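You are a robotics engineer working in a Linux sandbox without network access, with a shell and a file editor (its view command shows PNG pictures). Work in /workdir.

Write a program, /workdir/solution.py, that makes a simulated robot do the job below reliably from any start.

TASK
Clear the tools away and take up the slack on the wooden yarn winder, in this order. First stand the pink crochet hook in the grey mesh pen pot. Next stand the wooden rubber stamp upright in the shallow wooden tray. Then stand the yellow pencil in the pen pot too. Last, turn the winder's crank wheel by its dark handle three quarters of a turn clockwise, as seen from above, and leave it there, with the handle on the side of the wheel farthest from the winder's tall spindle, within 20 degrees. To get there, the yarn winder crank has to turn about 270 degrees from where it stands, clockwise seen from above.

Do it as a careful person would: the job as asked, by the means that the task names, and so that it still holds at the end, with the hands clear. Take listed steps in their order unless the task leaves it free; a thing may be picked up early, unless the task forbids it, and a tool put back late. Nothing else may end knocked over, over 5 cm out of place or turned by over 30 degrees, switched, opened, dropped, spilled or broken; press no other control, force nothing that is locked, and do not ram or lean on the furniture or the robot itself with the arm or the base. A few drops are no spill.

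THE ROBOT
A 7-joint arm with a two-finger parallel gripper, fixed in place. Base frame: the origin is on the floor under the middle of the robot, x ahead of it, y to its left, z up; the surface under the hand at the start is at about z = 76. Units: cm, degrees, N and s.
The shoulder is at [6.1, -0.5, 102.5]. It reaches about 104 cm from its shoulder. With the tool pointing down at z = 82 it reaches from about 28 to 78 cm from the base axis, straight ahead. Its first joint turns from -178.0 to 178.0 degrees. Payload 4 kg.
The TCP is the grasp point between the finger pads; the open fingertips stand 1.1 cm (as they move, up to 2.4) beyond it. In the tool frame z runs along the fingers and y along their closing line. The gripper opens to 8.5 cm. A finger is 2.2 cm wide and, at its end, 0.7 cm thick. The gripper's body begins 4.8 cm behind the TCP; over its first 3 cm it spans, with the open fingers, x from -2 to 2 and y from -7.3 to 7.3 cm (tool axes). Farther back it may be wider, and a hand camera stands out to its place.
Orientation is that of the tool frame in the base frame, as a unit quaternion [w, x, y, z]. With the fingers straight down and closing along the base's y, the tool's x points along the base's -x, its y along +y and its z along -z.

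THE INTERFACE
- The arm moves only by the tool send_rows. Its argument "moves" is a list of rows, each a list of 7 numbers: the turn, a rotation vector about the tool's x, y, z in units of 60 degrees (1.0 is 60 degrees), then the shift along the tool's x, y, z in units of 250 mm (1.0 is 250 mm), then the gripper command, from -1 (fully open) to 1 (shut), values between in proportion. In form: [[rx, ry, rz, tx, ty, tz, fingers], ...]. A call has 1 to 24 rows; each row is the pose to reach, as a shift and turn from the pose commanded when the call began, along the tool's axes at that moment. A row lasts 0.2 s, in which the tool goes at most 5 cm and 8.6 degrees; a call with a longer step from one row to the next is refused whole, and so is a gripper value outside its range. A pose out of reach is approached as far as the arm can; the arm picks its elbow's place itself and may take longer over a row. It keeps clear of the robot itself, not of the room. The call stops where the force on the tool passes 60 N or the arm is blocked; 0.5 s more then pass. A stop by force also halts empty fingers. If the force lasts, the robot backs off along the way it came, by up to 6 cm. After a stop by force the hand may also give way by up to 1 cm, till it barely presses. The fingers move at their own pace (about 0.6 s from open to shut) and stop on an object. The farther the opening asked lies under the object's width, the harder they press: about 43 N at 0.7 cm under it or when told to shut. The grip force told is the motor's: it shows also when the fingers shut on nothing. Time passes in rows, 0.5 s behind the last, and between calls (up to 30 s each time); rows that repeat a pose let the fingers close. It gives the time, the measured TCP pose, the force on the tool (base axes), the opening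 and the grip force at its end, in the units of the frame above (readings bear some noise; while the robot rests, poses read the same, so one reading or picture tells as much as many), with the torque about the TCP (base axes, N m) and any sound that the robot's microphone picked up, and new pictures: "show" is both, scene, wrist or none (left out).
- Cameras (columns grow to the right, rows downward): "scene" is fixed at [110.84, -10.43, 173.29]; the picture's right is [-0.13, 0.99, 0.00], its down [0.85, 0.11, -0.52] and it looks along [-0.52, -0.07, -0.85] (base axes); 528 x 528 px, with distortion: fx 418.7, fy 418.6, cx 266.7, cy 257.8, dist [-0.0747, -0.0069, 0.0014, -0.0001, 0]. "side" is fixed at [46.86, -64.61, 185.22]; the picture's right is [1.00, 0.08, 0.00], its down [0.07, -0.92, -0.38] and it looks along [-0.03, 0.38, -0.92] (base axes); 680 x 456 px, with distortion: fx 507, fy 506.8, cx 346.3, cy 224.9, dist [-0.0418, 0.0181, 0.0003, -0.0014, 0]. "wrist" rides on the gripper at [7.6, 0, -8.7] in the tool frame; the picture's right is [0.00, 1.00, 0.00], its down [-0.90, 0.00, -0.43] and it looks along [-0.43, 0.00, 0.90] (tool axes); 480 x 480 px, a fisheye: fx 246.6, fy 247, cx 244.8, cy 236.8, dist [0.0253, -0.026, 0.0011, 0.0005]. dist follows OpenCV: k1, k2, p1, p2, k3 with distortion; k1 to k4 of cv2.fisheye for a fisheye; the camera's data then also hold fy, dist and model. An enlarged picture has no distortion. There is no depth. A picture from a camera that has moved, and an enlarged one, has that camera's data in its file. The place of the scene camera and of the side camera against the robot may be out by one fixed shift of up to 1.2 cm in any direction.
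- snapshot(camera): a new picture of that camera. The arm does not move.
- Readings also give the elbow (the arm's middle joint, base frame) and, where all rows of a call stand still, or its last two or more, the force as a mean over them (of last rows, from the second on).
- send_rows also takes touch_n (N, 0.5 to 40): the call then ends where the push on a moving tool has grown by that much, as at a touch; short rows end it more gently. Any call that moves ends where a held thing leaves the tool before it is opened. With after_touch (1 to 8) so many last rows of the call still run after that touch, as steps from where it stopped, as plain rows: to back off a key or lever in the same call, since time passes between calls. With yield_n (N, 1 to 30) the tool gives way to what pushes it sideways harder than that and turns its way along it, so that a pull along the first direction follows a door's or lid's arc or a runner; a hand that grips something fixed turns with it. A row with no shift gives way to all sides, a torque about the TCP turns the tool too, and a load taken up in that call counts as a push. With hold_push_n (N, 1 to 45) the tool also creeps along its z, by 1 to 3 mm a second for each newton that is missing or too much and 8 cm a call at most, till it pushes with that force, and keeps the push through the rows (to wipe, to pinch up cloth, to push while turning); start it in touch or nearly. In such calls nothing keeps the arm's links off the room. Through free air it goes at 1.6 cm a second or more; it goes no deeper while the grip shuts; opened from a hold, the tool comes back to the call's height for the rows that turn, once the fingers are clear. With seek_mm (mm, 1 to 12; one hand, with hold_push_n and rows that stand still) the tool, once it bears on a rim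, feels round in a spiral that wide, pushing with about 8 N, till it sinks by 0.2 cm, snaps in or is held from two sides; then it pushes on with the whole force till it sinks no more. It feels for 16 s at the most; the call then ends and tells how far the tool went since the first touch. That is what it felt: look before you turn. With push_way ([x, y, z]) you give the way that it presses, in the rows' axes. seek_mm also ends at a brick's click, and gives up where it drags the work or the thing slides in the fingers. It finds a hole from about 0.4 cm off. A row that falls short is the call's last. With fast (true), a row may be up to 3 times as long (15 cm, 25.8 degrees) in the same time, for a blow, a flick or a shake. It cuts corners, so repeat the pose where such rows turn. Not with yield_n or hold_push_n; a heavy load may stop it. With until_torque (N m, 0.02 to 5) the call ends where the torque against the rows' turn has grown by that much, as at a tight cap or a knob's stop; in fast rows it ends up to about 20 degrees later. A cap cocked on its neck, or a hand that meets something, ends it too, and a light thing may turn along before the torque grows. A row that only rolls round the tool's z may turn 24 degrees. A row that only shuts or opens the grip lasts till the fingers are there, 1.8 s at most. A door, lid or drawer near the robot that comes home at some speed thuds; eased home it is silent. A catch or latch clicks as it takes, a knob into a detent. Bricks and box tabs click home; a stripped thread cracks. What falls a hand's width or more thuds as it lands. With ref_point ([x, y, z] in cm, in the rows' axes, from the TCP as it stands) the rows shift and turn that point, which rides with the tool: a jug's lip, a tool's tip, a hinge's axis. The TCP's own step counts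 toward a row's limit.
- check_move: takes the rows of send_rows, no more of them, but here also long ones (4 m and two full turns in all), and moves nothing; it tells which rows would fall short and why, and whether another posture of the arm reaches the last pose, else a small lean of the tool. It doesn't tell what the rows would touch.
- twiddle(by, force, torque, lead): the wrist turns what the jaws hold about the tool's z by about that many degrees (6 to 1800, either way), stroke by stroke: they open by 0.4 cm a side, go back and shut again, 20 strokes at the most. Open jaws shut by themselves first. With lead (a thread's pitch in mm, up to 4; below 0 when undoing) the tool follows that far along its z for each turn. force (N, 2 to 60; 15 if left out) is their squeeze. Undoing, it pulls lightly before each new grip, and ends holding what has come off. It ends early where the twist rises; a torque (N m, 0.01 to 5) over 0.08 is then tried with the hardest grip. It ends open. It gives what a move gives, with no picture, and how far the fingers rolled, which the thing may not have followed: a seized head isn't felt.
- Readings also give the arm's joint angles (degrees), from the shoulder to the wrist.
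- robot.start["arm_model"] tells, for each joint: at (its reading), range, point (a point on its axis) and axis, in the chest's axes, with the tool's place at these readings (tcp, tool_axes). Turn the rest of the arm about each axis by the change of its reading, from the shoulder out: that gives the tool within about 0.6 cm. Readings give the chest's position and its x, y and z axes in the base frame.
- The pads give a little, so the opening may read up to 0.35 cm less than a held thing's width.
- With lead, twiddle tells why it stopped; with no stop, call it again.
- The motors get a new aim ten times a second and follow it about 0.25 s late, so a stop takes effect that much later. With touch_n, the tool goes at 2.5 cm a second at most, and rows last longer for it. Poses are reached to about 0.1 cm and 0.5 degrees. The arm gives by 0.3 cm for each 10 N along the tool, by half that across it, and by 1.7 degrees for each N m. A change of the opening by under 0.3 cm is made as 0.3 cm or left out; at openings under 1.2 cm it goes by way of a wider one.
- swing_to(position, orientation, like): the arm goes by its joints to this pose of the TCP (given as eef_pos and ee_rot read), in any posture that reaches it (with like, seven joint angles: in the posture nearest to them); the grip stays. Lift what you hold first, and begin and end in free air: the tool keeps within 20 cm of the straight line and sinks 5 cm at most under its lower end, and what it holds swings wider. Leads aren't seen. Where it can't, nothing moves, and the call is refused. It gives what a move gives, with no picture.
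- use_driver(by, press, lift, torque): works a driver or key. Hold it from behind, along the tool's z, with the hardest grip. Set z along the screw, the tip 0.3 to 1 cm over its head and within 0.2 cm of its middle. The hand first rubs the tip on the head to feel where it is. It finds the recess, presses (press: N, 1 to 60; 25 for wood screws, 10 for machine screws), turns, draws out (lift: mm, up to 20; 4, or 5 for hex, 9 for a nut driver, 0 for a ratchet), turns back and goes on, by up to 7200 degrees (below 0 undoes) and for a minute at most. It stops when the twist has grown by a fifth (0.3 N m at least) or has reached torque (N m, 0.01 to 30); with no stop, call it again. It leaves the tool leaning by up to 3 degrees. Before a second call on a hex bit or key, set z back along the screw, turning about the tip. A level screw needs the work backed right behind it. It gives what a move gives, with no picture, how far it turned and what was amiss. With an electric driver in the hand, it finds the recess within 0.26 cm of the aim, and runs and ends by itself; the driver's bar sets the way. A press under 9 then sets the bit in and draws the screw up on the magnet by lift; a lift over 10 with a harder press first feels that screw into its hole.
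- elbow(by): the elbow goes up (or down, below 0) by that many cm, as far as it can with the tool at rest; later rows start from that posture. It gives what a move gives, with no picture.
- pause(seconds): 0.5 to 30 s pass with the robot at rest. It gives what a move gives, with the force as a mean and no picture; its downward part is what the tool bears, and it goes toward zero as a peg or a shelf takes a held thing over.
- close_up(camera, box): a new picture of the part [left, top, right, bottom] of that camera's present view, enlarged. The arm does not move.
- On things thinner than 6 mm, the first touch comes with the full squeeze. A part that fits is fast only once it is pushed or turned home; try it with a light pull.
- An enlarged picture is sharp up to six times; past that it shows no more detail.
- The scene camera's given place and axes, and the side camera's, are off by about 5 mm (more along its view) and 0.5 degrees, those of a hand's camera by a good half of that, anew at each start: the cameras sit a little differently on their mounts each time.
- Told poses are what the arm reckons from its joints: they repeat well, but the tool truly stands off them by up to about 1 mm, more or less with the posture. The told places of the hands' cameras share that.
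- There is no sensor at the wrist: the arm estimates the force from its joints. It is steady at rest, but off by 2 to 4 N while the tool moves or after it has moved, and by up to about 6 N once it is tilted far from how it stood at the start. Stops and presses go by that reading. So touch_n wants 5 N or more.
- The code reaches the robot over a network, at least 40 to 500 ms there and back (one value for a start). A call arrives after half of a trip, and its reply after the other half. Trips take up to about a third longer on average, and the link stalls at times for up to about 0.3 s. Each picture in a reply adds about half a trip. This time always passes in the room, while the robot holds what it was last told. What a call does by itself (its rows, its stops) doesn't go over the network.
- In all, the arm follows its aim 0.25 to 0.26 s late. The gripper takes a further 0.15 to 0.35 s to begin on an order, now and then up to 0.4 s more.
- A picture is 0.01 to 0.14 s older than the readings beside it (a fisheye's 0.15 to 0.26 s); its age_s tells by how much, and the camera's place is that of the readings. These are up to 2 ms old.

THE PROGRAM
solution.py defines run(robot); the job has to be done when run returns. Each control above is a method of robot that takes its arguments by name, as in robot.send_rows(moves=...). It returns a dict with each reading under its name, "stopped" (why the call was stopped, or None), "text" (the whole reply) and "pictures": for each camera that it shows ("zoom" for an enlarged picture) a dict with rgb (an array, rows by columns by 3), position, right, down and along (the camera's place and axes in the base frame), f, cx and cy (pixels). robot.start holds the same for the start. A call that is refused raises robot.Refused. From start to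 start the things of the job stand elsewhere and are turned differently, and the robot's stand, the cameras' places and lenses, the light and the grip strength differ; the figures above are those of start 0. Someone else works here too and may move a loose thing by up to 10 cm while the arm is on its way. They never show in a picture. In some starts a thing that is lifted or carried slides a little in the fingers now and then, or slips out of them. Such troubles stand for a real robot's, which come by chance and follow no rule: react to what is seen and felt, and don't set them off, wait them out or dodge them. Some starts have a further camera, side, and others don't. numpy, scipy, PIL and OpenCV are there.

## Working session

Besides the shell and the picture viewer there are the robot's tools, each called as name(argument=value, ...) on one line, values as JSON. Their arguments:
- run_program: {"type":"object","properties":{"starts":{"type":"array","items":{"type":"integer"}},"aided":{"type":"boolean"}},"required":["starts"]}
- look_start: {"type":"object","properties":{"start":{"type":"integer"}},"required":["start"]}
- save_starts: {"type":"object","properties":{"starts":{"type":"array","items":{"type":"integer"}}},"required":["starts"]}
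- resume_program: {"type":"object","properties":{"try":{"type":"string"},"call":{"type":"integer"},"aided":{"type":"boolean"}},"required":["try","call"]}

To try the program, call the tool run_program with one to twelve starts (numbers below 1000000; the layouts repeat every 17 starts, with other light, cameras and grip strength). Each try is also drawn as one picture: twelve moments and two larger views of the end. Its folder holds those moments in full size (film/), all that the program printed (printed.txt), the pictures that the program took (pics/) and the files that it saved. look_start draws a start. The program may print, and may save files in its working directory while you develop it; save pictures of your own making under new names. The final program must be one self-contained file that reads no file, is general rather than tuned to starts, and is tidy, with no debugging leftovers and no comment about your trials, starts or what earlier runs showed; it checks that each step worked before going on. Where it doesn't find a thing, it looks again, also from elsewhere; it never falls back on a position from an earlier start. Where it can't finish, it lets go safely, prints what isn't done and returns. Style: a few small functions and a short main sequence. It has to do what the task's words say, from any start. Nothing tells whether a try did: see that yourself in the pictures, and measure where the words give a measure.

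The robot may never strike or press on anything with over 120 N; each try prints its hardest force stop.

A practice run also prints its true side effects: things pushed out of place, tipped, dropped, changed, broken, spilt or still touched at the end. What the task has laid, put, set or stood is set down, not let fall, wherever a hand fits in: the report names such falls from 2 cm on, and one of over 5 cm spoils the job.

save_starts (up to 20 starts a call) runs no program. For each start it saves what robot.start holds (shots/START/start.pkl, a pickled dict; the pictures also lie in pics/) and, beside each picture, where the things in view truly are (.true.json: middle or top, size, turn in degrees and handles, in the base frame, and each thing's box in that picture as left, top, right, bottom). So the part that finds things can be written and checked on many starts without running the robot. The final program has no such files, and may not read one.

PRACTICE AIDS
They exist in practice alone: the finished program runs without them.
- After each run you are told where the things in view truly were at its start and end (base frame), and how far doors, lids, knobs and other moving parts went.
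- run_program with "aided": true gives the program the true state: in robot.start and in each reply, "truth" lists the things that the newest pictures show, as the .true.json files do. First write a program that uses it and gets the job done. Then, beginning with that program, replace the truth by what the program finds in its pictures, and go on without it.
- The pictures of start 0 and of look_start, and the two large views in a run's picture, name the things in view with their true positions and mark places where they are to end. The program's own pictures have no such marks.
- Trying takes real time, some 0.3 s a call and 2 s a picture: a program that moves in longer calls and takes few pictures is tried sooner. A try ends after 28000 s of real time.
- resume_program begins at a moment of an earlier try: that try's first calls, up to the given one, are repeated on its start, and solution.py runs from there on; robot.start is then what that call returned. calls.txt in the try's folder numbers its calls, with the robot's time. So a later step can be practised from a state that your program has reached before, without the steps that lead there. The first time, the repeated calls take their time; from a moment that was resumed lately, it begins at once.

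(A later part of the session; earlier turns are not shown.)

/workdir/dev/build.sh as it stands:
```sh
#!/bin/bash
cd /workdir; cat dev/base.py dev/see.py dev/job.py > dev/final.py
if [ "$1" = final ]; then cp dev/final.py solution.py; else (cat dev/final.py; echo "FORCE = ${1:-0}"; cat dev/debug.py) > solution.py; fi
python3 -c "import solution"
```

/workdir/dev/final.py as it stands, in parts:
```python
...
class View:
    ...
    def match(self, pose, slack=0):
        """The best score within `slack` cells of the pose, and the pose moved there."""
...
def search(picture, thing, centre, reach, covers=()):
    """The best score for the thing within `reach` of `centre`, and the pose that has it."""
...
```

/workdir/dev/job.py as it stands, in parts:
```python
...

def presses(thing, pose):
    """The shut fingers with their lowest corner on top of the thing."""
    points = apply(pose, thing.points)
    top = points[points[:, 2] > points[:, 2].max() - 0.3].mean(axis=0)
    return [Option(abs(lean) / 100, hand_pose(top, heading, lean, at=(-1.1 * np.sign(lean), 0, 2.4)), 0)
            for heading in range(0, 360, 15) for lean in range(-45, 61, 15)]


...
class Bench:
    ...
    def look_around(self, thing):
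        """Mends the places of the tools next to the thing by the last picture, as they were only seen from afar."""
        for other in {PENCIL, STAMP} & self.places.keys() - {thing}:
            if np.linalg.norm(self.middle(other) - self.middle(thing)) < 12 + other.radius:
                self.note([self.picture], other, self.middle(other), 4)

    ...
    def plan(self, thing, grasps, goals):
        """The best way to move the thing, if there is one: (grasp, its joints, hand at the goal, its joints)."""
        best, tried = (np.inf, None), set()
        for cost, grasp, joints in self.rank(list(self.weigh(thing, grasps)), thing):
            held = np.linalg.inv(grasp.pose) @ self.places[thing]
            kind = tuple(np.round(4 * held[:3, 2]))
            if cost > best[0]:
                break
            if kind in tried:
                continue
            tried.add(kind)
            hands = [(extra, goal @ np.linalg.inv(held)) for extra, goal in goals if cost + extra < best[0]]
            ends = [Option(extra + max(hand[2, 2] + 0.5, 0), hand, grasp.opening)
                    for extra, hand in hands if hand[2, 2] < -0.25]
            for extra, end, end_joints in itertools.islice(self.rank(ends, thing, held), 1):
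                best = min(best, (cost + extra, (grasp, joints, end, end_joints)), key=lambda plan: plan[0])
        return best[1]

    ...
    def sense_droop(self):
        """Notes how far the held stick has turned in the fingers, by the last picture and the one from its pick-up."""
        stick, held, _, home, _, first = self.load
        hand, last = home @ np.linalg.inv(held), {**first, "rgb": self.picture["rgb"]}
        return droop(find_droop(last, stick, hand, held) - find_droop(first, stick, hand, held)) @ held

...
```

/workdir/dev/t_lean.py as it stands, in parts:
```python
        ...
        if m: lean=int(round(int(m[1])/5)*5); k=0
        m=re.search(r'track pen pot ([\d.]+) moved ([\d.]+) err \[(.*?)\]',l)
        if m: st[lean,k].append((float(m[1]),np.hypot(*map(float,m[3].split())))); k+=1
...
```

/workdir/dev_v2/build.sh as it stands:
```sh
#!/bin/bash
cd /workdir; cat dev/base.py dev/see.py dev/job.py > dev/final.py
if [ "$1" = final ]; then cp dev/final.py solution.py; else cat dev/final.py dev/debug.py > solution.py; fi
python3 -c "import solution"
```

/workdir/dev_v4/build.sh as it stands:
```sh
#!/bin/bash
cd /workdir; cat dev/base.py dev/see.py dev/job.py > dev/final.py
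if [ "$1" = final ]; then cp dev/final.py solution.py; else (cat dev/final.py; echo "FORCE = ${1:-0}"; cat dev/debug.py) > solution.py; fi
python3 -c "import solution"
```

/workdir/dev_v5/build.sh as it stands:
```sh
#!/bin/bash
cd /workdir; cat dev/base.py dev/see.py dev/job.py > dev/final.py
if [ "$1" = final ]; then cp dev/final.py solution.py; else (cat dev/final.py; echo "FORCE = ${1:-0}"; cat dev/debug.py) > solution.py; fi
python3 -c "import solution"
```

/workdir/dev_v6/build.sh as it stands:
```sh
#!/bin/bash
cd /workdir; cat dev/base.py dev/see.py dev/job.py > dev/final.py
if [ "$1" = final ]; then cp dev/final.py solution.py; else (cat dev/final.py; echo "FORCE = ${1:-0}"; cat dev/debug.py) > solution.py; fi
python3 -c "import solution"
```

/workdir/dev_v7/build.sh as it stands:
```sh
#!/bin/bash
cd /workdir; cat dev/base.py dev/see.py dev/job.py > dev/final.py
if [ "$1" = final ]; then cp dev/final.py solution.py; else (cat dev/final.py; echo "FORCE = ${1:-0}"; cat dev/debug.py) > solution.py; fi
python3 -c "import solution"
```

```bash
cd /workdir && for d in runs/029*; do echo $d; grep -E "plan .*w 0.75|track pen pot|note|find_droop|TEXT" $d/log.txt | sed -E 's/ +/ /g; s/plan .*head (-?[0-9]+) lean (-?[0-9]+).*cost ([0-9.]+).*-> .*lean (-?[0-9]+).*/\nplan \2 \4/; s/\([0-9.]+s\)//; s/track pen pot/pot/; s/find_droop/d/' | tr '\n' ' ' | sed 's/plan/\nplan/g' | cut -c1-700; echo; done
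```

```text
runs/029_start62001
  
plan 15 -65  d -0.5   d -3.5   pot 0.59 moved 1.0 err [-0.39 0.19]   d -0.5   d -3.5   pot 0.66 moved 0.1 err [-0.39 0.24]   d -0.5   d -3.5    
plan 15 -65  d -3.0   d -3.5   pot 0.26 moved 1.1 err [-0.45 0.35]   d -3.0   d -3.5   pot 0.50 moved 0.3 err [-0.34 0.13]   d -3.0   d -3.5   note the arm fell short   note Done.  

runs/029_start62006
  
plan 15 -65  d -1.5   d -2.0   pot 0.43 moved 1.2 err [-0.5 0.65]   d -1.5   d -2.0   pot 0.63 moved 0.2 err [-0.67 0.72]   d -1.5   d -2.0    
plan 15 -65  d -1.5   d -1.0   pot 0.25 moved 1.5 err [-0.73 0.78]   d -1.0   d -1.0   pot 0.54 moved 0.2 err [-0.54 0.64]   d -1.5   d -1.0   note Done.  

runs/029_start62009
  
plan 15 -65  d 0.5   d 0.0   pot 0.48 moved 0.6 err [0.34 0.5 ]   d 0.5   d 0.0   pot 0.52 moved 0.0 err [0.35 0.46]   d 0.0   d 0.0    
plan 15 -65  d -3.0   d -3.0   note the pen pot is not where it was (0.23)   
plan 15 -65  d -3.0   d -3.0   note the pen pot is not where it was (0.20)   
plan 15 -65  d -3.0   d -3.0   pot 0.25 moved 0.6 err [0.33 0.56]   d -3.0   d -3.0   pot 0.43 moved 0.1 err [0.32 0.48]   d -3.0   d -3.0   note Done.  

runs/029_start62010
  
plan 15 -65  d 2.5   d 2.5   pot 0.52 moved 0.7 err [-0.42 0.57]   d 2.5   d 2.5   pot 0.58 moved 0.0 err [-0.42 0.59]   d 2.5   d 2.5   note the rubber stamp slipped out    
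plan 15 -65  note the pencil slipped out    
plan 15 -65  d 25.0   d 0.5   pot 0.78 moved 0.6 err [-0.31 0.47]   d 25.0   d 0.5   pot 0.74 moved 0.0 err [-0.33 0.47]   d 25.5   d 0.5   note Done.  
```

```bash
cd /workdir && grep -n -B9 -A6 "fell short" runs/029_start62001/log.txt | grep -v "snapshot\|find_handle" | cut -c1-210; python3 - <<'E'
s=open('dev/job.py').read()
def rep(a,b):
    global s
    assert s.count(a)==1,a
    s=s.replace(a,b)
rep('''                    for extra, hand in hands if hand[2, 2] < -0.25]
''','''                    for extra, hand in hands if looks_down(hand)]
''')
rep('''def presses(thing, pose):''','''def looks_down(hand):
    """Whether the fingers point downward, and lean back no farther than lets the camera see what is below them."""
    return hand[2, 2] < -0.25 and hand[2, 0] > -0.88


def presses(thing, pose):''')
open('dev/job.py','w').write(s)
E
OMP_NUM_THREADS=1 timeout 550 python3 dev/t_plan.py "range(17)" 2>&1 | grep -v stamp | sed 's/ roll *-\?0//g; s/h \[.*\]//' | cut -c1-130
```

```text
204-120 send_ 290.3 [39.77, -52.66, 102.31] F [-2.0, 0.0, -2.4] w 4.49 0.0 q [-59, 38, -4, 57, 2, 75, 4]  
205-121 send_ 291.7 [37.77, -55.65, 92.66] F [0.4, 1.7, -1.4] w 4.49 0.0 q [-66, 44, -7, 64, 2, 63, 21]  
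206-122 send_ 292.9 [37.87, -55.56, 88.48] F [-0.1, -0.3, -1.4] w 4.49 0.2 q [-66, 46, -7, 68, 2, 56, 22]  
207-123 send_ 295.3 [37.84, -55.73, 84.65] F [0.2, -0.4, -0.5] w 4.49 0.1 q [-66, 49, -7, 70, 2, 52, 22]  
208-124 send_ 297.0 [37.76, -55.75, 84.63] F [-2.3, -1.4, -1.2] w 1.91 18.2 q [-66, 49, -7, 70, 2, 52, 22]  
209-      crank 58.0
210-125 send_ 300.4 [38.45, -59.82, 84.65] F [13.7, -0.5, -2.2] w 1.83 16.4 q [-67, 54, -7, 60, 2, 57, 24]  
211-      crank 118.8
212:     note the arm fell short 
213-126 send_ 302.3 [38.44, -59.8, 84.64] F [0.2, 1.4, -0.6] w 4.33 0.0 q [-67, 54, -7, 60, 1, 56, 24]  
214-      crank 118.6
215-127 send_ 304.5 [37.42, -60.17, 96.63] F [-0.1, 0.2, -2.5] w 4.33 0.1 q [-67, 49, -6, 46, 1, 76, 24]  
216-128 send_ 306.0 [39.58, -52.6, 102.32] F [0.2, 0.2, -2.0] w 4.33 0.1 q [-59, 38, -2, 58, 0, 74, 4]  
218-     search yarn winder 0.62 [ 34.87 -57.57  76.  ] yaw 0 up 1.0 err [ 0.37 -0.07] (2.3s)
 0 t hook 0.0/0.7 r 56 head  165 lean  25 w0.75 | 0.3 r 81 head -138 lean -45 | route 1 0.3  back 0.0
 0 pencil 0.5/0.7 r 59 head   53 lean  25 w0.75 | 1.3 r 82 head -127 lean -55 | route 6 0.0  back 0.0
 1 t hook 0.0/0.7 r 52 head -166 lean  25 w0.75 | 0.3 r 83 head  145 lean -45 | route 1 0.4  back 0.0
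 1 pencil 0.1/0.2 r 50 head  114 lean  25 w0.75 | 1.3 r 83 head  134 lean -55 | route 0 0.1  back 0.0
 2 t hook 0.1/0.5 r 49 head -177 lean  25 w0.75 | 0.4 r 93 head -166 lean -45 | route 2 0.3  back 0.1
 2 pencil 0.1/0.2 r 57 head  -65 lean  25 w0.75 | 1.4 r 93 head -155 lean -55 | route 0 0.1  back 0.0
 3 t hook 0.0/0.4 r 42 head  152 lean  25 w0.75 | 0.3 r 54 head -109 lean -45 | route 2 0.1  back 0.0
 3 pencil 0.3/2.7 r 36 head    7 lean  15 w0.75 | 1.6 r 53 head   82 lean -55 | route 11 0.6  back 0.1
 4 t hook 0.0/0.3 r 43 head   70 lean  25 w0.75 | 0.3 r 64 head  124 lean -45 | route 6 0.2  back 0.0
 4 pencil 0.0/0.2 r 49 head  157 lean  25 w0.75 | 1.0 r 62 head  -87 lean -45 | route 1 0.2  back 0.2
 5 t hook 0.1/0.8 r 49 head  -28 lean  25 w0.75 | 0.3 r 71 head  131 lean -45 | route 8 0.4  back 0.0
 5 pencil 0.3/0.4 r 46 head  122 lean  25 w0.75 | 1.3 r 69 head  -91 lean -45 | route 1 0.5  back 0.5
 6 t hook 0.0/0.1 r 47 head  -88 lean  25 w0.75 | 0.3 r 49 head -103 lean -45 | route 2 0.0  back 0.1
 6 pencil 0.0/0.6 r 54 head  155 lean  25 w0.75 | 0.8 r 48 head   99 lean -45 | route 6 0.4  back 0.0
 7 t hook 0.5/0.9 r 50 head  156 lean  25 w0.75 | 0.3 r 73 head -132 lean -45 | route 2 0.1  back 0.0
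 7 pencil 0.7/1.0 r 51 head   16 lean  15 w0.75 | 2.6 r 73 head -132 lean -55 | route 6 0.2  back 0.0
 8 t hook 0.0/0.1 r 49 head -135 lean  25 w0.75 | 0.4 r 49 head -103 lean -45 | route 0 0.1  back 0.0
 8 pencil 0.3/0.6 r 51 head  144 lean  25 w0.75 | 0.7 r 48 head  100 lean -45 | route 6 0.2  back 0.1
 9 t hook 0.1/0.6 r 46 head -177 lean  25 w0.75 | 0.3 r 70 head  130 lean -45 | route 0 0.4  back 0.0
 9 pencil 0.3/0.5 r 48 head  147 lean  25 w0.75 | 1.2 r 69 head  -91 lean -45 | route 2 0.5  back 0.4
10 t hook 0.3/0.5 r 55 head  -72 lean  25 w0.75 | 0.4 r 71 head  133 lean -45 | route 8 0.1  back 0.0
10 pencil 0.0/0.5 r 50 head -166 lean  25 w0.75 | 1.3 r 72 head  122 lean -55 | route 7 0.3  back 0.0
11 t hook 0.5/1.3 r 45 head    6 lean  15 w0.75 | 0.7 r 41 head   94 lean -55 | route 2 0.5  back 0.2
11 pencil 0.3/0.6 r 53 head -158 lean  25 w0.75 | 0.8 r 40 head  -88 lean -45 | route 0 0.5  back 0.1
12 t hook 0.1/0.2 r 49 head  131 lean  25 w0.75 | 0.3 r 59 head  117 lean -45 | route 6 0.1  back 0.0
12 pencil 0.1/0.3 r 41 head  171 lean  25 w0.75 | 0.9 r 57 head  -85 lean -45 | route 7 0.2  back 0.1
13 t hook 0.0/0.6 r 51 head -167 lean  25 w0.75 | 0.4 r 69 head  139 lean -45 | route 1 0.3  back 0.0
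13 pencil 0.0/0.7 r 60 head  159 lean  25 w0.75 | 1.3 r 70 head  128 lean -55 | route 6 0.3  back 0.0
14 t hook 0.0/0.6 r 48 head  -40 lean  25 w0.75 | 0.3 r 77 head -132 lean -45 | route 0 0.4  back 0.0
14 pencil 0.2/0.5 r 47 head  141 lean  25 w0.75 | 1.3 r 77 head -121 lean -55 | route 2 0.1  back 0.1
15 t hook 0.6/1.1 r 45 head -174 lean  15 w0.75 | 0.7 r 58 head  120 lean -55 | route 6 0.3  back 0.0
15 pencil 0.3/0.6 r 44 head -141 lean  25 w0.75 | 0.9 r 57 head  -91 lean -45 | route 0 0.4  back 0.1
16 t hook 0.0/0.4 r 50 head -129 lean  25 w0.75 | 0.3 r 73 head  131 lean -45 | route 2 0.1  back 0.0
16 pencil 0.3/0.6 r 47 head -162 lean  25 w0.75 | 1.3 r 74 head  120 lean -55 | route 1 0.1  back 0.1
```

```bash
cd /workdir && dev/build.sh && cat > dev/margins.py <<'E'
import sys,re,glob,collections,numpy as np
S=collections.defaultdict(list)
for pat in sys.argv[1:]:
  for d in sorted(glob.glob(f'runs/{pat}*')):
    lean=''; notes=[]; calls=0
    for l in open(d+'/log.txt'):
        m=re.search(r'plan .*w 0.75.*-> .* lean (-?\d+)',l)
        if m: lean=str(int(round(int(m[1])/5)*5))
        m=re.match(r'\s+(track|search|find_standing) (\D+?) (?:([12]) )?([\d.]+) ',l)
        if m and calls: S[m[1]+' '+m[2]+(m[3] or '')+(lean if m[1]=='track' and 'pot' in m[2] else '')].append((float(m[4]),d[-5:]))
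        if l[0].isdigit(): calls=int(l.split()[0])
        if 'note' in l and 'Done' not in l or 'NO PLAN' in l: notes.append(f'{calls}:'+l.strip().replace('note ','')[:50])
    if notes: print(d[-5:],calls,notes)
for k in sorted(S): v=sorted(S[k]); print(k,len(v),'low',v[:2],'med',v[len(v)//2][0])
E
```

```text
(no output)
```

run_program(starts=[73011,73012,73013,73014,73015,73018,73022,73026], aided=true)

```text
start 73011: the program ran to its end; ended at 382 s after 169 calls; force stops 0; side effects: none; picture: runs/030_start73011/film.png
truly, at the start (base frame, cm): crochet hook middle [43.7, 16.2, 76.3], turned -145.0 degrees; pot top [51.9, 45.7, 76.4], turned -55.0 degrees; rubber stamp middle [68.4, 18.1, 79.9], turned 157.0 degrees; wooden tray top [45.0, 70.1, 76.3], turned -52.0 degrees; pencil middle [48.3, 24.8, 76.4], turned -176.0 degrees; yarn winder crank middle [77.1, -0.5, 79.4], turned to 0.0 degrees (shut 0.0, open 360.0); pen pot middle [51.9, 45.7, 80.9], turned -55.0 degrees; index card middle [57.5, 14.5, 76.1], turned -87.0 degrees; loose yarn middle [70.7, 27.9, 77.3]
truly, at the end (base frame, cm): crochet hook middle [52.4, 46.5, 82.6], turned -73.0 degrees; pot top [52.0, 45.4, 76.4], turned -55.0 degrees; rubber stamp middle [44.6, 70.1, 80.2], turned -83.0 degrees; wooden tray top [45.0, 70.1, 76.3], turned -52.0 degrees; pencil middle [50.8, 46.7, 83.6], turned 108.0 degrees; yarn winder crank middle [77.5, -0.9, 79.4], turned to 263.4 degrees (shut 0.0, open 360.0); yarn winder spindle middle [77.5, 11.5, 83.0], turned to 790.3 degrees (shut 0.0, open 360.0); loose yarn middle [71.9, 21.0, 79.3]; ink pad middle [61.5, 0.0, 76.8], turned -90.0 degrees; index card middle [57.5, 14.5, 76.1], turned -87.0 degrees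; box lid middle [91.5, 22.5, 83.1], turned -86.0 degrees; gift box middle [91.5, 22.5, 80.1], turned -86.0 degrees; desk lamp middle [104.5, 14.4, 98.8], turned -165.0 degrees; desk lamp switch middle [101.9, 6.2, 78.2], slid to -0.0 (shut 0.0, open 0.2); kitchen scale tare button middle [93.9, 34.5, 77.9], slid to -0.0 (shut 0.0, open 0.2)
truly, parts that move: yarn winder crank turns from 0 (shut) to 360 (open) degrees: 0 at the start, -1.8 to 263.4 on the way, 263.4 at the end; yarn winder spindle turns from 0 (shut) to 360 (open) degrees: 0 at the start, -5.4 to 790.3 on the way, 790.3 at the end; desk lamp switch slides from 0 (shut) to 2 (open) mm: -0 at the start, -0 to -0 on the way, -0 at the end; kitchen scale tare button slides from 0 (shut) to 2 (open) mm: -0 at the start, -0 to -0 on the way, -0 at the end; cream second upper arch turns from 0 (shut) to 180 (open) degrees: 168 at the start, 168 to 168 on the way, 168 at the end; cream second lower arch turns from 0 (shut) to 180 (open) degrees: 168 at the start, 168 to 168 on the way, 168 at the end
the fingers did not close on the pencil
Done.

start 73012: the program ran to its end; ended at 494 s after 184 calls; force stops 0; side effects: none; picture: runs/030_start73012/film.png
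truly, at the start (base frame, cm): crochet hook middle [50.4, -10.6, 76.3], turned -48.0 degrees; pot top [75.6, -10.8, 76.4], turned -89.0 degrees; rubber stamp middle [66.8, -40.1, 77.4], turned -19.0 degrees; wooden tray top [83.5, 22.3, 76.3], turned -2.0 degrees; pencil middle [37.6, -20.8, 76.4], turned -73.0 degrees; yarn winder crank middle [61.2, -54.8, 79.4], turned to 0.0 degrees (shut 0.0, open 360.0); index card middle [58.0, -30.4, 76.1], turned -132.0 degrees; ink pad middle [50.5, -43.5, 76.8], turned -135.0 degrees; pen pot middle [75.6, -10.8, 80.9], turned -89.0 degrees; yarn winder spindle middle [70.0, -46.7, 83.0], turned to 0.0 degrees (shut 0.0, open 360.0); loose yarn middle [76.8, -30.2, 77.3]
truly, at the end (base frame, cm): crochet hook middle [76.0, -11.6, 82.7], turned -54.0 degrees; pot top [75.5, -10.6, 76.4], turned -89.0 degrees; rubber stamp middle [82.7, 22.8, 80.2], turned 162.0 degrees; wooden tray top [83.5, 22.3, 76.3], turned -2.0 degrees; pencil middle [77.0, -11.5, 83.7], turned -53.0 degrees; yarn winder crank middle [61.2, -55.5, 79.4], turned to 266.9 degrees (shut 0.0, open 360.0); yarn winder spindle middle [70.0, -46.7, 83.0], turned to 800.6 degrees (shut 0.0, open 360.0); ink pad middle [50.5, -43.5, 76.8], turned -135.0 degrees; loose yarn middle [72.7, -36.1, 79.4]; index card middle [58.0, -30.4, 76.1], turned -132.0 degrees; box lid middle [87.7, -48.8, 83.1], turned -131.0 degrees; gift box middle [87.7, -48.8, 80.1], turned -131.0 degrees; pen pot middle [75.5, -10.6, 80.9], turned -89.0 degrees; desk lamp middle [91.2, -63.7, 98.8], turned 150.0 degrees; desk lamp switch middle [83.5, -67.6, 78.2], slid to -0.0 (shut 0.0, open 0.2)
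truly, parts that move: yarn winder crank turns from 0 (shut) to 360 (open) degrees: 0 at the start, 0 to 266.9 on the way, 266.9 at the end; yarn winder spindle turns from 0 (shut) to 360 (open) degrees: 0 at the start, 0 to 800.6 on the way, 800.6 at the end; desk lamp switch slides from 0 (shut) to 2 (open) mm: -0 at the start, -0 to -0 on the way, -0 at the end; cream second upper arch turns from 0 (shut) to 180 (open) degrees: 168 at the start, 168 to 168 on the way, 168 at the end; cream second lower arch turns from 0 (shut) to 180 (open) degrees: 168 at the start, 168 to 168 on the way, 168 at the end; kitchen scale tare button slides from 0 (shut) to 2 (open) mm: -0 at the start, -0 to -0 on the way, -0 at the end
Done.

start 73013: the program ran to its end; ended at 380 s after 150 calls; force stops 0; side effects: none; picture: runs/030_start73013/film.png
truly, at the start (base frame, cm): crochet hook middle [26.2, 30.6, 76.3], turned -124.0 degrees; pot top [37.2, 44.6, 76.4], turned -171.0 degrees; rubber stamp middle [54.9, 42.9, 79.8], turned 21.0 degrees; wooden tray top [35.5, 70.8, 76.3], turned 127.0 degrees; pencil middle [36.0, 16.2, 76.4], turned 69.0 degrees; yarn winder crank middle [72.1, 14.5, 79.4], turned to 0.0 degrees (shut 0.0, open 360.0); ink pad middle [56.5, 15.0, 76.8], turned -90.0 degrees; yarn winder spindle middle [72.5, 26.5, 83.0], turned to 0.0 degrees (shut 0.0, open 360.0); index card middle [52.5, 29.5, 76.1], turned -87.0 degrees
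truly, at the end (base frame, cm): crochet hook middle [36.0, 44.8, 82.5], turned -55.0 degrees; pot top [36.5, 44.1, 76.4], turned -174.0 degrees; rubber stamp middle [35.8, 70.7, 80.2], turned 140.0 degrees; wooden tray top [35.5, 70.8, 76.3], turned 127.0 degrees; pencil middle [37.9, 42.9, 83.7], turned -8.0 degrees; yarn winder crank middle [72.5, 14.1, 79.4], turned to 266.1 degrees (shut 0.0, open 360.0); yarn winder spindle middle [72.5, 26.5, 83.0], turned to 798.4 degrees (shut 0.0, open 360.0); loose yarn middle [66.9, 35.9, 79.4]; ink pad middle [56.5, 15.0, 76.8], turned -90.0 degrees; index card middle [52.5, 29.5, 76.1], turned -87.0 degrees; box lid middle [86.5, 37.5, 83.1], turned -86.0 degrees; gift box middle [86.5, 37.5, 80.1], turned -86.0 degrees; desk lamp middle [99.5, 29.4, 98.8], turned -165.0 degrees; desk lamp switch middle [96.9, 21.2, 78.2], slid to -0.0 (shut 0.0, open 0.2); kitchen scale tare button middle [88.9, 49.5, 77.9], slid to -0.0 (shut 0.0, open 0.2); pen pot middle [36.5, 44.1, 80.9], turned -174.0 degrees
truly, parts that move: yarn winder crank turns from 0 (shut) to 360 (open) degrees: 0 at the start, -3.6 to 266.2 on the way, 266.1 at the end; yarn winder spindle turns from 0 (shut) to 360 (open) degrees: 0 at the start, -10.9 to 798.5 on the way, 798.4 at the end; desk lamp switch slides from 0 (shut) to 2 (open) mm: -0 at the start, -0 to -0 on the way, -0 at the end; kitchen scale tare button slides from 0 (shut) to 2 (open) mm: -0 at the start, -0 to -0 on the way, -0 at the end; cream second upper arch turns from 0 (shut) to 180 (open) degrees: 168 at the start, 168 to 168 on the way, 168 at the end; cream second lower arch turns from 0 (shut) to 180 (open) degrees: 168 at the start, 168 to 168 on the way, 168 at the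 end
Done.

start 73014: the program ran to its end; ended at 354 s after 149 calls; force stops 0; side effects: none; picture: runs/030_start73014/film.png
truly, at the start (base frame, cm): crochet hook middle [40.9, 23.9, 76.3], turned -94.0 degrees; pot top [56.8, 45.8, 76.4], turned 150.0 degrees; rubber stamp middle [66.7, 15.7, 79.8], turned -96.0 degrees; wooden tray top [41.8, 69.2, 76.3], turned -22.0 degrees; pencil middle [41.7, 0.0, 76.4], turned 20.0 degrees; yarn winder crank middle [77.1, -0.5, 79.4], turned to 0.0 degrees (shut 0.0, open 360.0); ink pad middle [61.5, 0.0, 76.8], turned -90.0 degrees
truly, at the end (base frame, cm): crochet hook middle [57.4, 46.9, 82.6], turned -73.0 degrees; pot top [56.8, 45.8, 76.4], turned 150.0 degrees; rubber stamp middle [42.0, 69.4, 80.2], turned 35.0 degrees; wooden tray top [41.8, 69.2, 76.3], turned -22.0 degrees; pencil middle [55.7, 47.2, 83.6], turned 110.0 degrees; yarn winder crank middle [77.6, -0.9, 79.4], turned to 260.3 degrees (shut 0.0, open 360.0); yarn winder spindle middle [77.5, 11.5, 83.0], turned to 780.9 degrees (shut 0.0, open 360.0); loose yarn middle [71.9, 21.0, 79.3]; ink pad middle [61.5, 0.0, 76.8], turned -90.0 degrees; index card middle [57.5, 14.5, 76.1], turned -87.0 degrees; box lid middle [91.5, 22.5, 83.1], turned -86.0 degrees; gift box middle [91.5, 22.5, 80.1], turned -86.0 degrees; desk lamp middle [104.5, 14.4, 98.8], turned -165.0 degrees; desk lamp switch middle [101.9, 6.3, 78.2], slid to -0.0 (shut 0.0, open 0.2); kitchen scale tare button middle [93.9, 34.5, 77.9], slid to -0.0 (shut 0.0, open 0.2)
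truly, parts that move: yarn winder crank turns from 0 (shut) to 360 (open) degrees: 0 at the start, -2.8 to 260.3 on the way, 260.3 at the end; yarn winder spindle turns from 0 (shut) to 360 (open) degrees: 0 at the start, -8.5 to 780.9 on the way, 780.9 at the end; kitchen scale tare button slides from 0 (shut) to 2 (open) mm: -0 at the start, -0 to -0 on the way, -0 at the end; desk lamp switch slides from 0 (shut) to 2 (open) mm: -0 at the start, -0 to -0 on the way, -0 at the end; cream second upper arch turns from 0 (shut) to 180 (open) degrees: 168 at the start, 168 to 168 on the way, 168 at the end; cream second lower arch turns from 0 (shut) to 180 (open) degrees: 168 at the start, 168 to 168 on the way, 168 at the end
Done.

start 73015: the program ran to its end; ended at 326 s after 160 calls; force stops 0; side effects: none; picture: runs/030_start73015/film.png
truly, at the start (base frame, cm): crochet hook middle [51.1, -4.5, 76.3], turned 159.0 degrees; pot top [75.1, -30.9, 76.4], turned -29.0 degrees; rubber stamp middle [31.9, -55.9, 79.8], turned 20.0 degrees; wooden tray top [85.3, -9.9, 76.3], turned 156.0 degrees; pencil middle [59.2, -22.4, 76.4], turned -152.0 degrees; yarn winder crank middle [29.5, -47.1, 79.4], turned to 0.0 degrees (shut 0.0, open 360.0); index card middle [44.5, -27.5, 76.1], turned -177.0 degrees; ink pad middle [30.0, -31.5, 76.8], turned 180.0 degrees; yarn winder spindle middle [41.5, -47.5, 83.0], turned to 0.0 degrees (shut 0.0, open 360.0); loose yarn middle [57.9, -40.7, 77.3]
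truly, at the end (base frame, cm): crochet hook middle [75.6, -31.6, 82.5], turned 118.0 degrees; pot top [75.0, -30.9, 76.4], turned -30.0 degrees; rubber stamp middle [85.7, -10.1, 80.2], turned 66.0 degrees; wooden tray top [85.3, -9.9, 76.3], turned 156.0 degrees; pencil middle [75.3, -32.3, 83.9], turned -50.0 degrees; yarn winder crank middle [29.0, -47.5, 79.4], turned to 274.3 degrees (shut 0.0, open 360.0); yarn winder spindle middle [41.5, -47.5, 83.0], turned to 823.0 degrees (shut 0.0, open 360.0); loose yarn middle [50.7, -42.0, 79.4]; ink pad middle [30.0, -31.5, 76.8], turned 180.0 degrees; box lid middle [52.5, -61.5, 83.1], turned -176.0 degrees; index card middle [44.5, -27.5, 76.1], turned -177.0 degrees; gift box middle [52.5, -61.5, 80.1], turned -176.0 degrees; desk lamp middle [44.4, -74.5, 98.8], turned 105.0 degrees; desk lamp switch middle [36.2, -71.9, 78.2], slid to -0.0 (shut 0.0, open 0.2); kitchen scale tare button middle [64.5, -63.9, 77.9], slid to -0.0 (shut 0.0, open 0.2)
truly, parts that move: yarn winder crank turns from 0 (shut) to 360 (open) degrees: 0 at the start, 0 to 274.3 on the way, 274.3 at the end; yarn winder spindle turns from 0 (shut) to 360 (open) degrees: 0 at the start, 0 to 823 on the way, 823 at the end; desk lamp switch slides from 0 (shut) to 2 (open) mm: -0 at the start, -0 to -0 on the way, -0 at the end; kitchen scale tare button slides from 0 (shut) to 2 (open) mm: -0 at the start, -0 to -0 on the way, -0 at the end; cream second upper arch turns from 0 (shut) to 180 (open) degrees: 168 at the start, 168 to 168 on the way, 168 at the end; cream second lower arch turns from 0 (shut) to 180 (open) degrees: 168 at the start, 168 to 168 on the way, 168 at the end
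Done.

start 73018: the program ran to its end; ended at 328 s after 159 calls; force stops 0; side effects: none; picture: runs/030_start73018/film.png
truly, at the start (base frame, cm): crochet hook middle [4.1, -37.2, 76.3], turned -115.0 degrees; pot top [33.8, -42.3, 76.4], turned 51.0 degrees; rubber stamp middle [36.1, -73.7, 79.8], turned -121.0 degrees; wooden tray top [61.5, -47.3, 76.3], turned 170.0 degrees; pencil middle [20.7, -35.7, 76.4], turned -54.0 degrees; yarn winder crank middle [4.5, -72.1, 79.4], turned to 0.0 degrees (shut 0.0, open 360.0); ink pad middle [5.0, -56.5, 76.8], turned 180.0 degrees; index card middle [19.5, -52.5, 76.1], turned -177.0 degrees; pen pot middle [33.8, -42.3, 80.9], turned 51.0 degrees; yarn winder spindle middle [16.5, -72.5, 83.0], turned to 0.0 degrees (shut 0.0, open 360.0); loose yarn middle [32.9, -65.7, 77.3]
truly, at the end (base frame, cm): crochet hook middle [33.2, -43.0, 82.8], turned -123.0 degrees; pot top [33.9, -42.1, 76.4], turned 51.0 degrees; rubber stamp middle [61.4, -47.2, 80.2], turned -70.0 degrees; wooden tray top [61.5, -47.3, 76.3], turned 170.0 degrees; pencil middle [33.7, -43.9, 83.6], turned 53.0 degrees; yarn winder crank middle [4.0, -72.5, 79.4], turned to 266.3 degrees (shut 0.0, open 360.0); yarn winder spindle middle [16.5, -72.5, 83.0], turned to 798.9 degrees (shut 0.0, open 360.0); loose yarn middle [25.9, -66.9, 79.4]; ink pad middle [5.0, -56.5, 76.8], turned 180.0 degrees; index card middle [19.5, -52.5, 76.1], turned -177.0 degrees; box lid middle [27.5, -86.5, 83.1], turned -176.0 degrees; gift box middle [27.5, -86.5, 80.1], turned -176.0 degrees; desk lamp middle [19.4, -99.5, 98.8], turned 105.0 degrees; desk lamp switch middle [11.2, -96.9, 78.2], slid to -0.0 (shut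 0.0, open 0.2); pen pot middle [33.9, -42.1, 80.9], turned 51.0 degrees; kitchen scale tare button middle [39.5, -88.9, 77.9], slid to -0.0 (shut 0.0, open 0.2)
truly, parts that move: yarn winder crank turns from 0 (shut) to 360 (open) degrees: 0 at the start, 0 to 266.3 on the way, 266.3 at the end; yarn winder spindle turns from 0 (shut) to 360 (open) degrees: 0 at the start, 0 to 798.9 on the way, 798.9 at the end; desk lamp switch slides from 0 (shut) to 2 (open) mm: -0 at the start, -0 to -0 on the way, -0 at the end; kitchen scale tare button slides from 0 (shut) to 2 (open) mm: -0 at the start, -0 to -0 on the way, -0 at the end; cream second upper arch turns from 0 (shut) to 180 (open) degrees: 168 at the start, 168 to 168 on the way, 168 at the end; cream second lower arch turns from 0 (shut) to 180 (open) degrees: 168 at the start, 168 to 168 on the way, 168 at the end
Done.

start 73022: the program ran to its end; ended at 355 s after 161 calls; force stops 0; side effects: none; picture: runs/030_start73022/film.png
truly, at the start (base frame, cm): crochet hook middle [45.6, 4.4, 76.3], turned 159.0 degrees; pot top [67.6, 26.4, 76.4], turned -57.0 degrees; rubber stamp middle [75.9, 0.5, 80.0], turned 80.0 degrees; wooden tray top [81.5, 42.6, 76.3], turned 100.0 degrees; pencil middle [52.2, 20.6, 76.4], turned -144.0 degrees; yarn winder crank middle [68.3, -19.5, 79.4], turned to 0.0 degrees (shut 0.0, open 360.0); pen pot middle [67.6, 26.4, 80.9], turned -57.0 degrees
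truly, at the end (base frame, cm): crochet hook middle [67.4, 27.2, 82.5], turned -90.0 degrees; pot top [67.5, 26.3, 76.4], turned -57.0 degrees; rubber stamp middle [81.6, 42.9, 80.2], turned -172.0 degrees; wooden tray top [81.6, 42.7, 76.3], turned 99.0 degrees; pencil middle [68.4, 28.0, 83.7], turned 98.0 degrees; yarn winder crank middle [68.3, -20.1, 79.4], turned to 262.8 degrees (shut 0.0, open 360.0); yarn winder spindle middle [77.1, -11.3, 83.0], turned to 788.3 degrees (shut 0.0, open 360.0); loose yarn middle [79.8, -0.7, 79.3]; ink pad middle [57.6, -8.1, 76.8], turned -135.0 degrees; index card middle [65.1, 4.9, 76.1], turned -132.0 degrees; box lid middle [94.8, -13.4, 83.1], turned -131.0 degrees; gift box middle [94.8, -13.4, 80.1], turned -131.0 degrees; desk lamp middle [98.3, -28.3, 98.8], turned 150.0 degrees; desk lamp switch middle [90.6, -32.2, 78.2], slid to -0.0 (shut 0.0, open 0.2); kitchen scale tare button middle [104.9, -6.6, 77.9], slid to -0.0 (shut 0.0, open 0.2); pen pot middle [67.5, 26.3, 80.9], turned -57.0 degrees
truly, parts that move: yarn winder crank turns from 0 (shut) to 360 (open) degrees: 0 at the start, 0 to 262.8 on the way, 262.8 at the end; yarn winder spindle turns from 0 (shut) to 360 (open) degrees: 0 at the start, 0 to 788.3 on the way, 788.3 at the end; desk lamp switch slides from 0 (shut) to 2 (open) mm: -0 at the start, -0 to -0 on the way, -0 at the end; kitchen scale tare button slides from 0 (shut) to 2 (open) mm: -0 at the start, -0 to -0 on the way, -0 at the end; cream second upper arch turns from 0 (shut) to 180 (open) degrees: 168 at the start, 168 to 168 on the way, 168 at the end; cream second lower arch turns from 0 (shut) to 180 (open) degrees: 168 at the start, 168 to 168 on the way, 168 at the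 end
the arm fell short
Done.

start 73026: the program ran to its end; ended at 345 s after 152 calls; force stops 0; side effects: none; picture: runs/030_start73026/film.png
truly, at the start (base frame, cm): crochet hook middle [49.3, -7.0, 76.3], turned -3.0 degrees; pot top [37.0, 18.3, 76.4], turned 125.0 degrees; rubber stamp middle [70.2, 3.9, 79.9], turned 52.0 degrees; wooden tray top [46.5, 55.0, 76.3], turned -109.0 degrees; pencil middle [45.9, -11.6, 76.4], turned -170.0 degrees; yarn winder crank middle [82.1, -15.5, 79.4], turned to 0.0 degrees (shut 0.0, open 360.0); ink pad middle [66.5, -15.0, 76.8], turned -90.0 degrees
truly, at the end (base frame, cm): crochet hook middle [36.6, 18.9, 82.5], turned -54.0 degrees; pot top [37.1, 18.2, 76.4], turned 125.0 degrees; rubber stamp middle [46.9, 55.2, 80.2], turned 130.0 degrees; wooden tray top [46.5, 55.0, 76.3], turned -109.0 degrees; pencil middle [37.6, 16.5, 83.5], turned 139.0 degrees; yarn winder crank middle [82.5, -15.9, 79.4], turned to 271.4 degrees (shut 0.0, open 360.0); yarn winder spindle middle [82.5, -3.5, 83.0], turned to 814.2 degrees (shut 0.0, open 360.0); loose yarn middle [77.0, 6.0, 79.5]; ink pad middle [66.5, -15.0, 76.8], turned -90.0 degrees; index card middle [62.5, -0.5, 76.1], turned -87.0 degrees; box lid middle [96.5, 7.5, 83.1], turned -86.0 degrees; gift box middle [96.5, 7.5, 80.1], turned -86.0 degrees; desk lamp middle [109.5, -0.6, 98.8], turned -165.0 degrees; desk lamp switch middle [106.9, -8.7, 78.2], slid to -0.0 (shut 0.0, open 0.2); kitchen scale tare button middle [98.9, 19.5, 77.9], slid to -0.0 (shut 0.0, open 0.2)
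truly, parts that move: yarn winder crank turns from 0 (shut) to 360 (open) degrees: 0 at the start, -3.9 to 271.4 on the way, 271.4 at the end; yarn winder spindle turns from 0 (shut) to 360 (open) degrees: 0 at the start, -11.7 to 814.2 on the way, 814.2 at the end; desk lamp switch slides from 0 (shut) to 2 (open) mm: -0 at the start, -0 to -0 on the way, -0 at the end; kitchen scale tare button slides from 0 (shut) to 2 (open) mm: -0 at the start, -0 to -0 on the way, -0 at the end; cream second upper arch turns from 0 (shut) to 180 (open) degrees: 168 at the start, 168 to 168 on the way, 168 at the end; cream second lower arch turns from 0 (shut) to 180 (open) degrees: 168 at the start, 168 to 168 on the way, 168 at the end
Done.
```

```bash
cd /workdir && python3 dev/margins.py 030
```

```text
73011 169 ['81:the fingers did not close on the pencil']
73022 161 ['123:the arm fell short']
find_standing crochet hook1 16 low [(0.0, '73011'), (0.0, '73013')] med 0.74
find_standing crochet hook2 8 low [(0.65, '73014'), (0.68, '73011')] med 0.76
find_standing pencil1 17 low [(0.0, '73011'), (0.0, '73011')] med 0.08
find_standing pencil2 8 low [(0.6, '73018'), (0.6, '73026')] med 0.72
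search crochet hook 8 low [(0.82, '73013'), (0.82, '73015')] med 0.83
search pen pot 33 low [(0.71, '73026'), (0.74, '73026')] med 0.87
search pencil 17 low [(0.41, '73012'), (0.64, '73015')] med 0.88
search rubber stamp 17 low [(0.4, '73012'), (0.44, '73011')] med 0.67
search tray 17 low [(0.61, '73018'), (0.64, '73011')] med 0.69
search yarn winder 52 low [(0.6, '73014'), (0.61, '73013')] med 0.66
track crochet hook 16 low [(0.66, '73026'), (0.67, '73013')] med 0.79
track pen pot-45 20 low [(0.68, '73015'), (0.72, '73015')] med 0.79
track pen pot-55 12 low [(0.48, '73022'), (0.5, '73014')] med 0.64
track pencil 17 low [(0.61, '73012'), (0.63, '73011')] med 0.74
track rubber stamp 9 low [(0.65, '73011'), (0.67, '73026')] med 0.77
```

```bash
cd /workdir && sed -i 's/{PENCIL, STAMP} & self.places.keys() - {thing}:/({PENCIL, STAMP} - {thing}) \& self.places.keys():/' dev/job.py && dev/build.sh final && grep -n -A5 "def look_around" solution.py && awk 'length>120{print FILENAME": "FNR" "length}' solution.py; grep -cE "open\(|truth|FORCE|pickle|json|debug" solution.py; cp solution.py solution_v8.py; rm -rf dev_v8; cp -r dev dev_v8; md5sum solution.py
```

```text
665:    def look_around(self, thing):
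666-        """Mends the places of the tools next to the thing by the last picture, as they were only seen from afar."""
667-        for other in ({PENCIL, STAMP} - {thing}) & self.places.keys():
668-            if np.linalg.norm(self.middle(other) - self.middle(thing)) < 12 + other.radius:
669-                self.note([self.picture], other, self.middle(other), 4)
670-
0
aef298e17ee5d2c70a1c68fc674f6b48  solution.py
```

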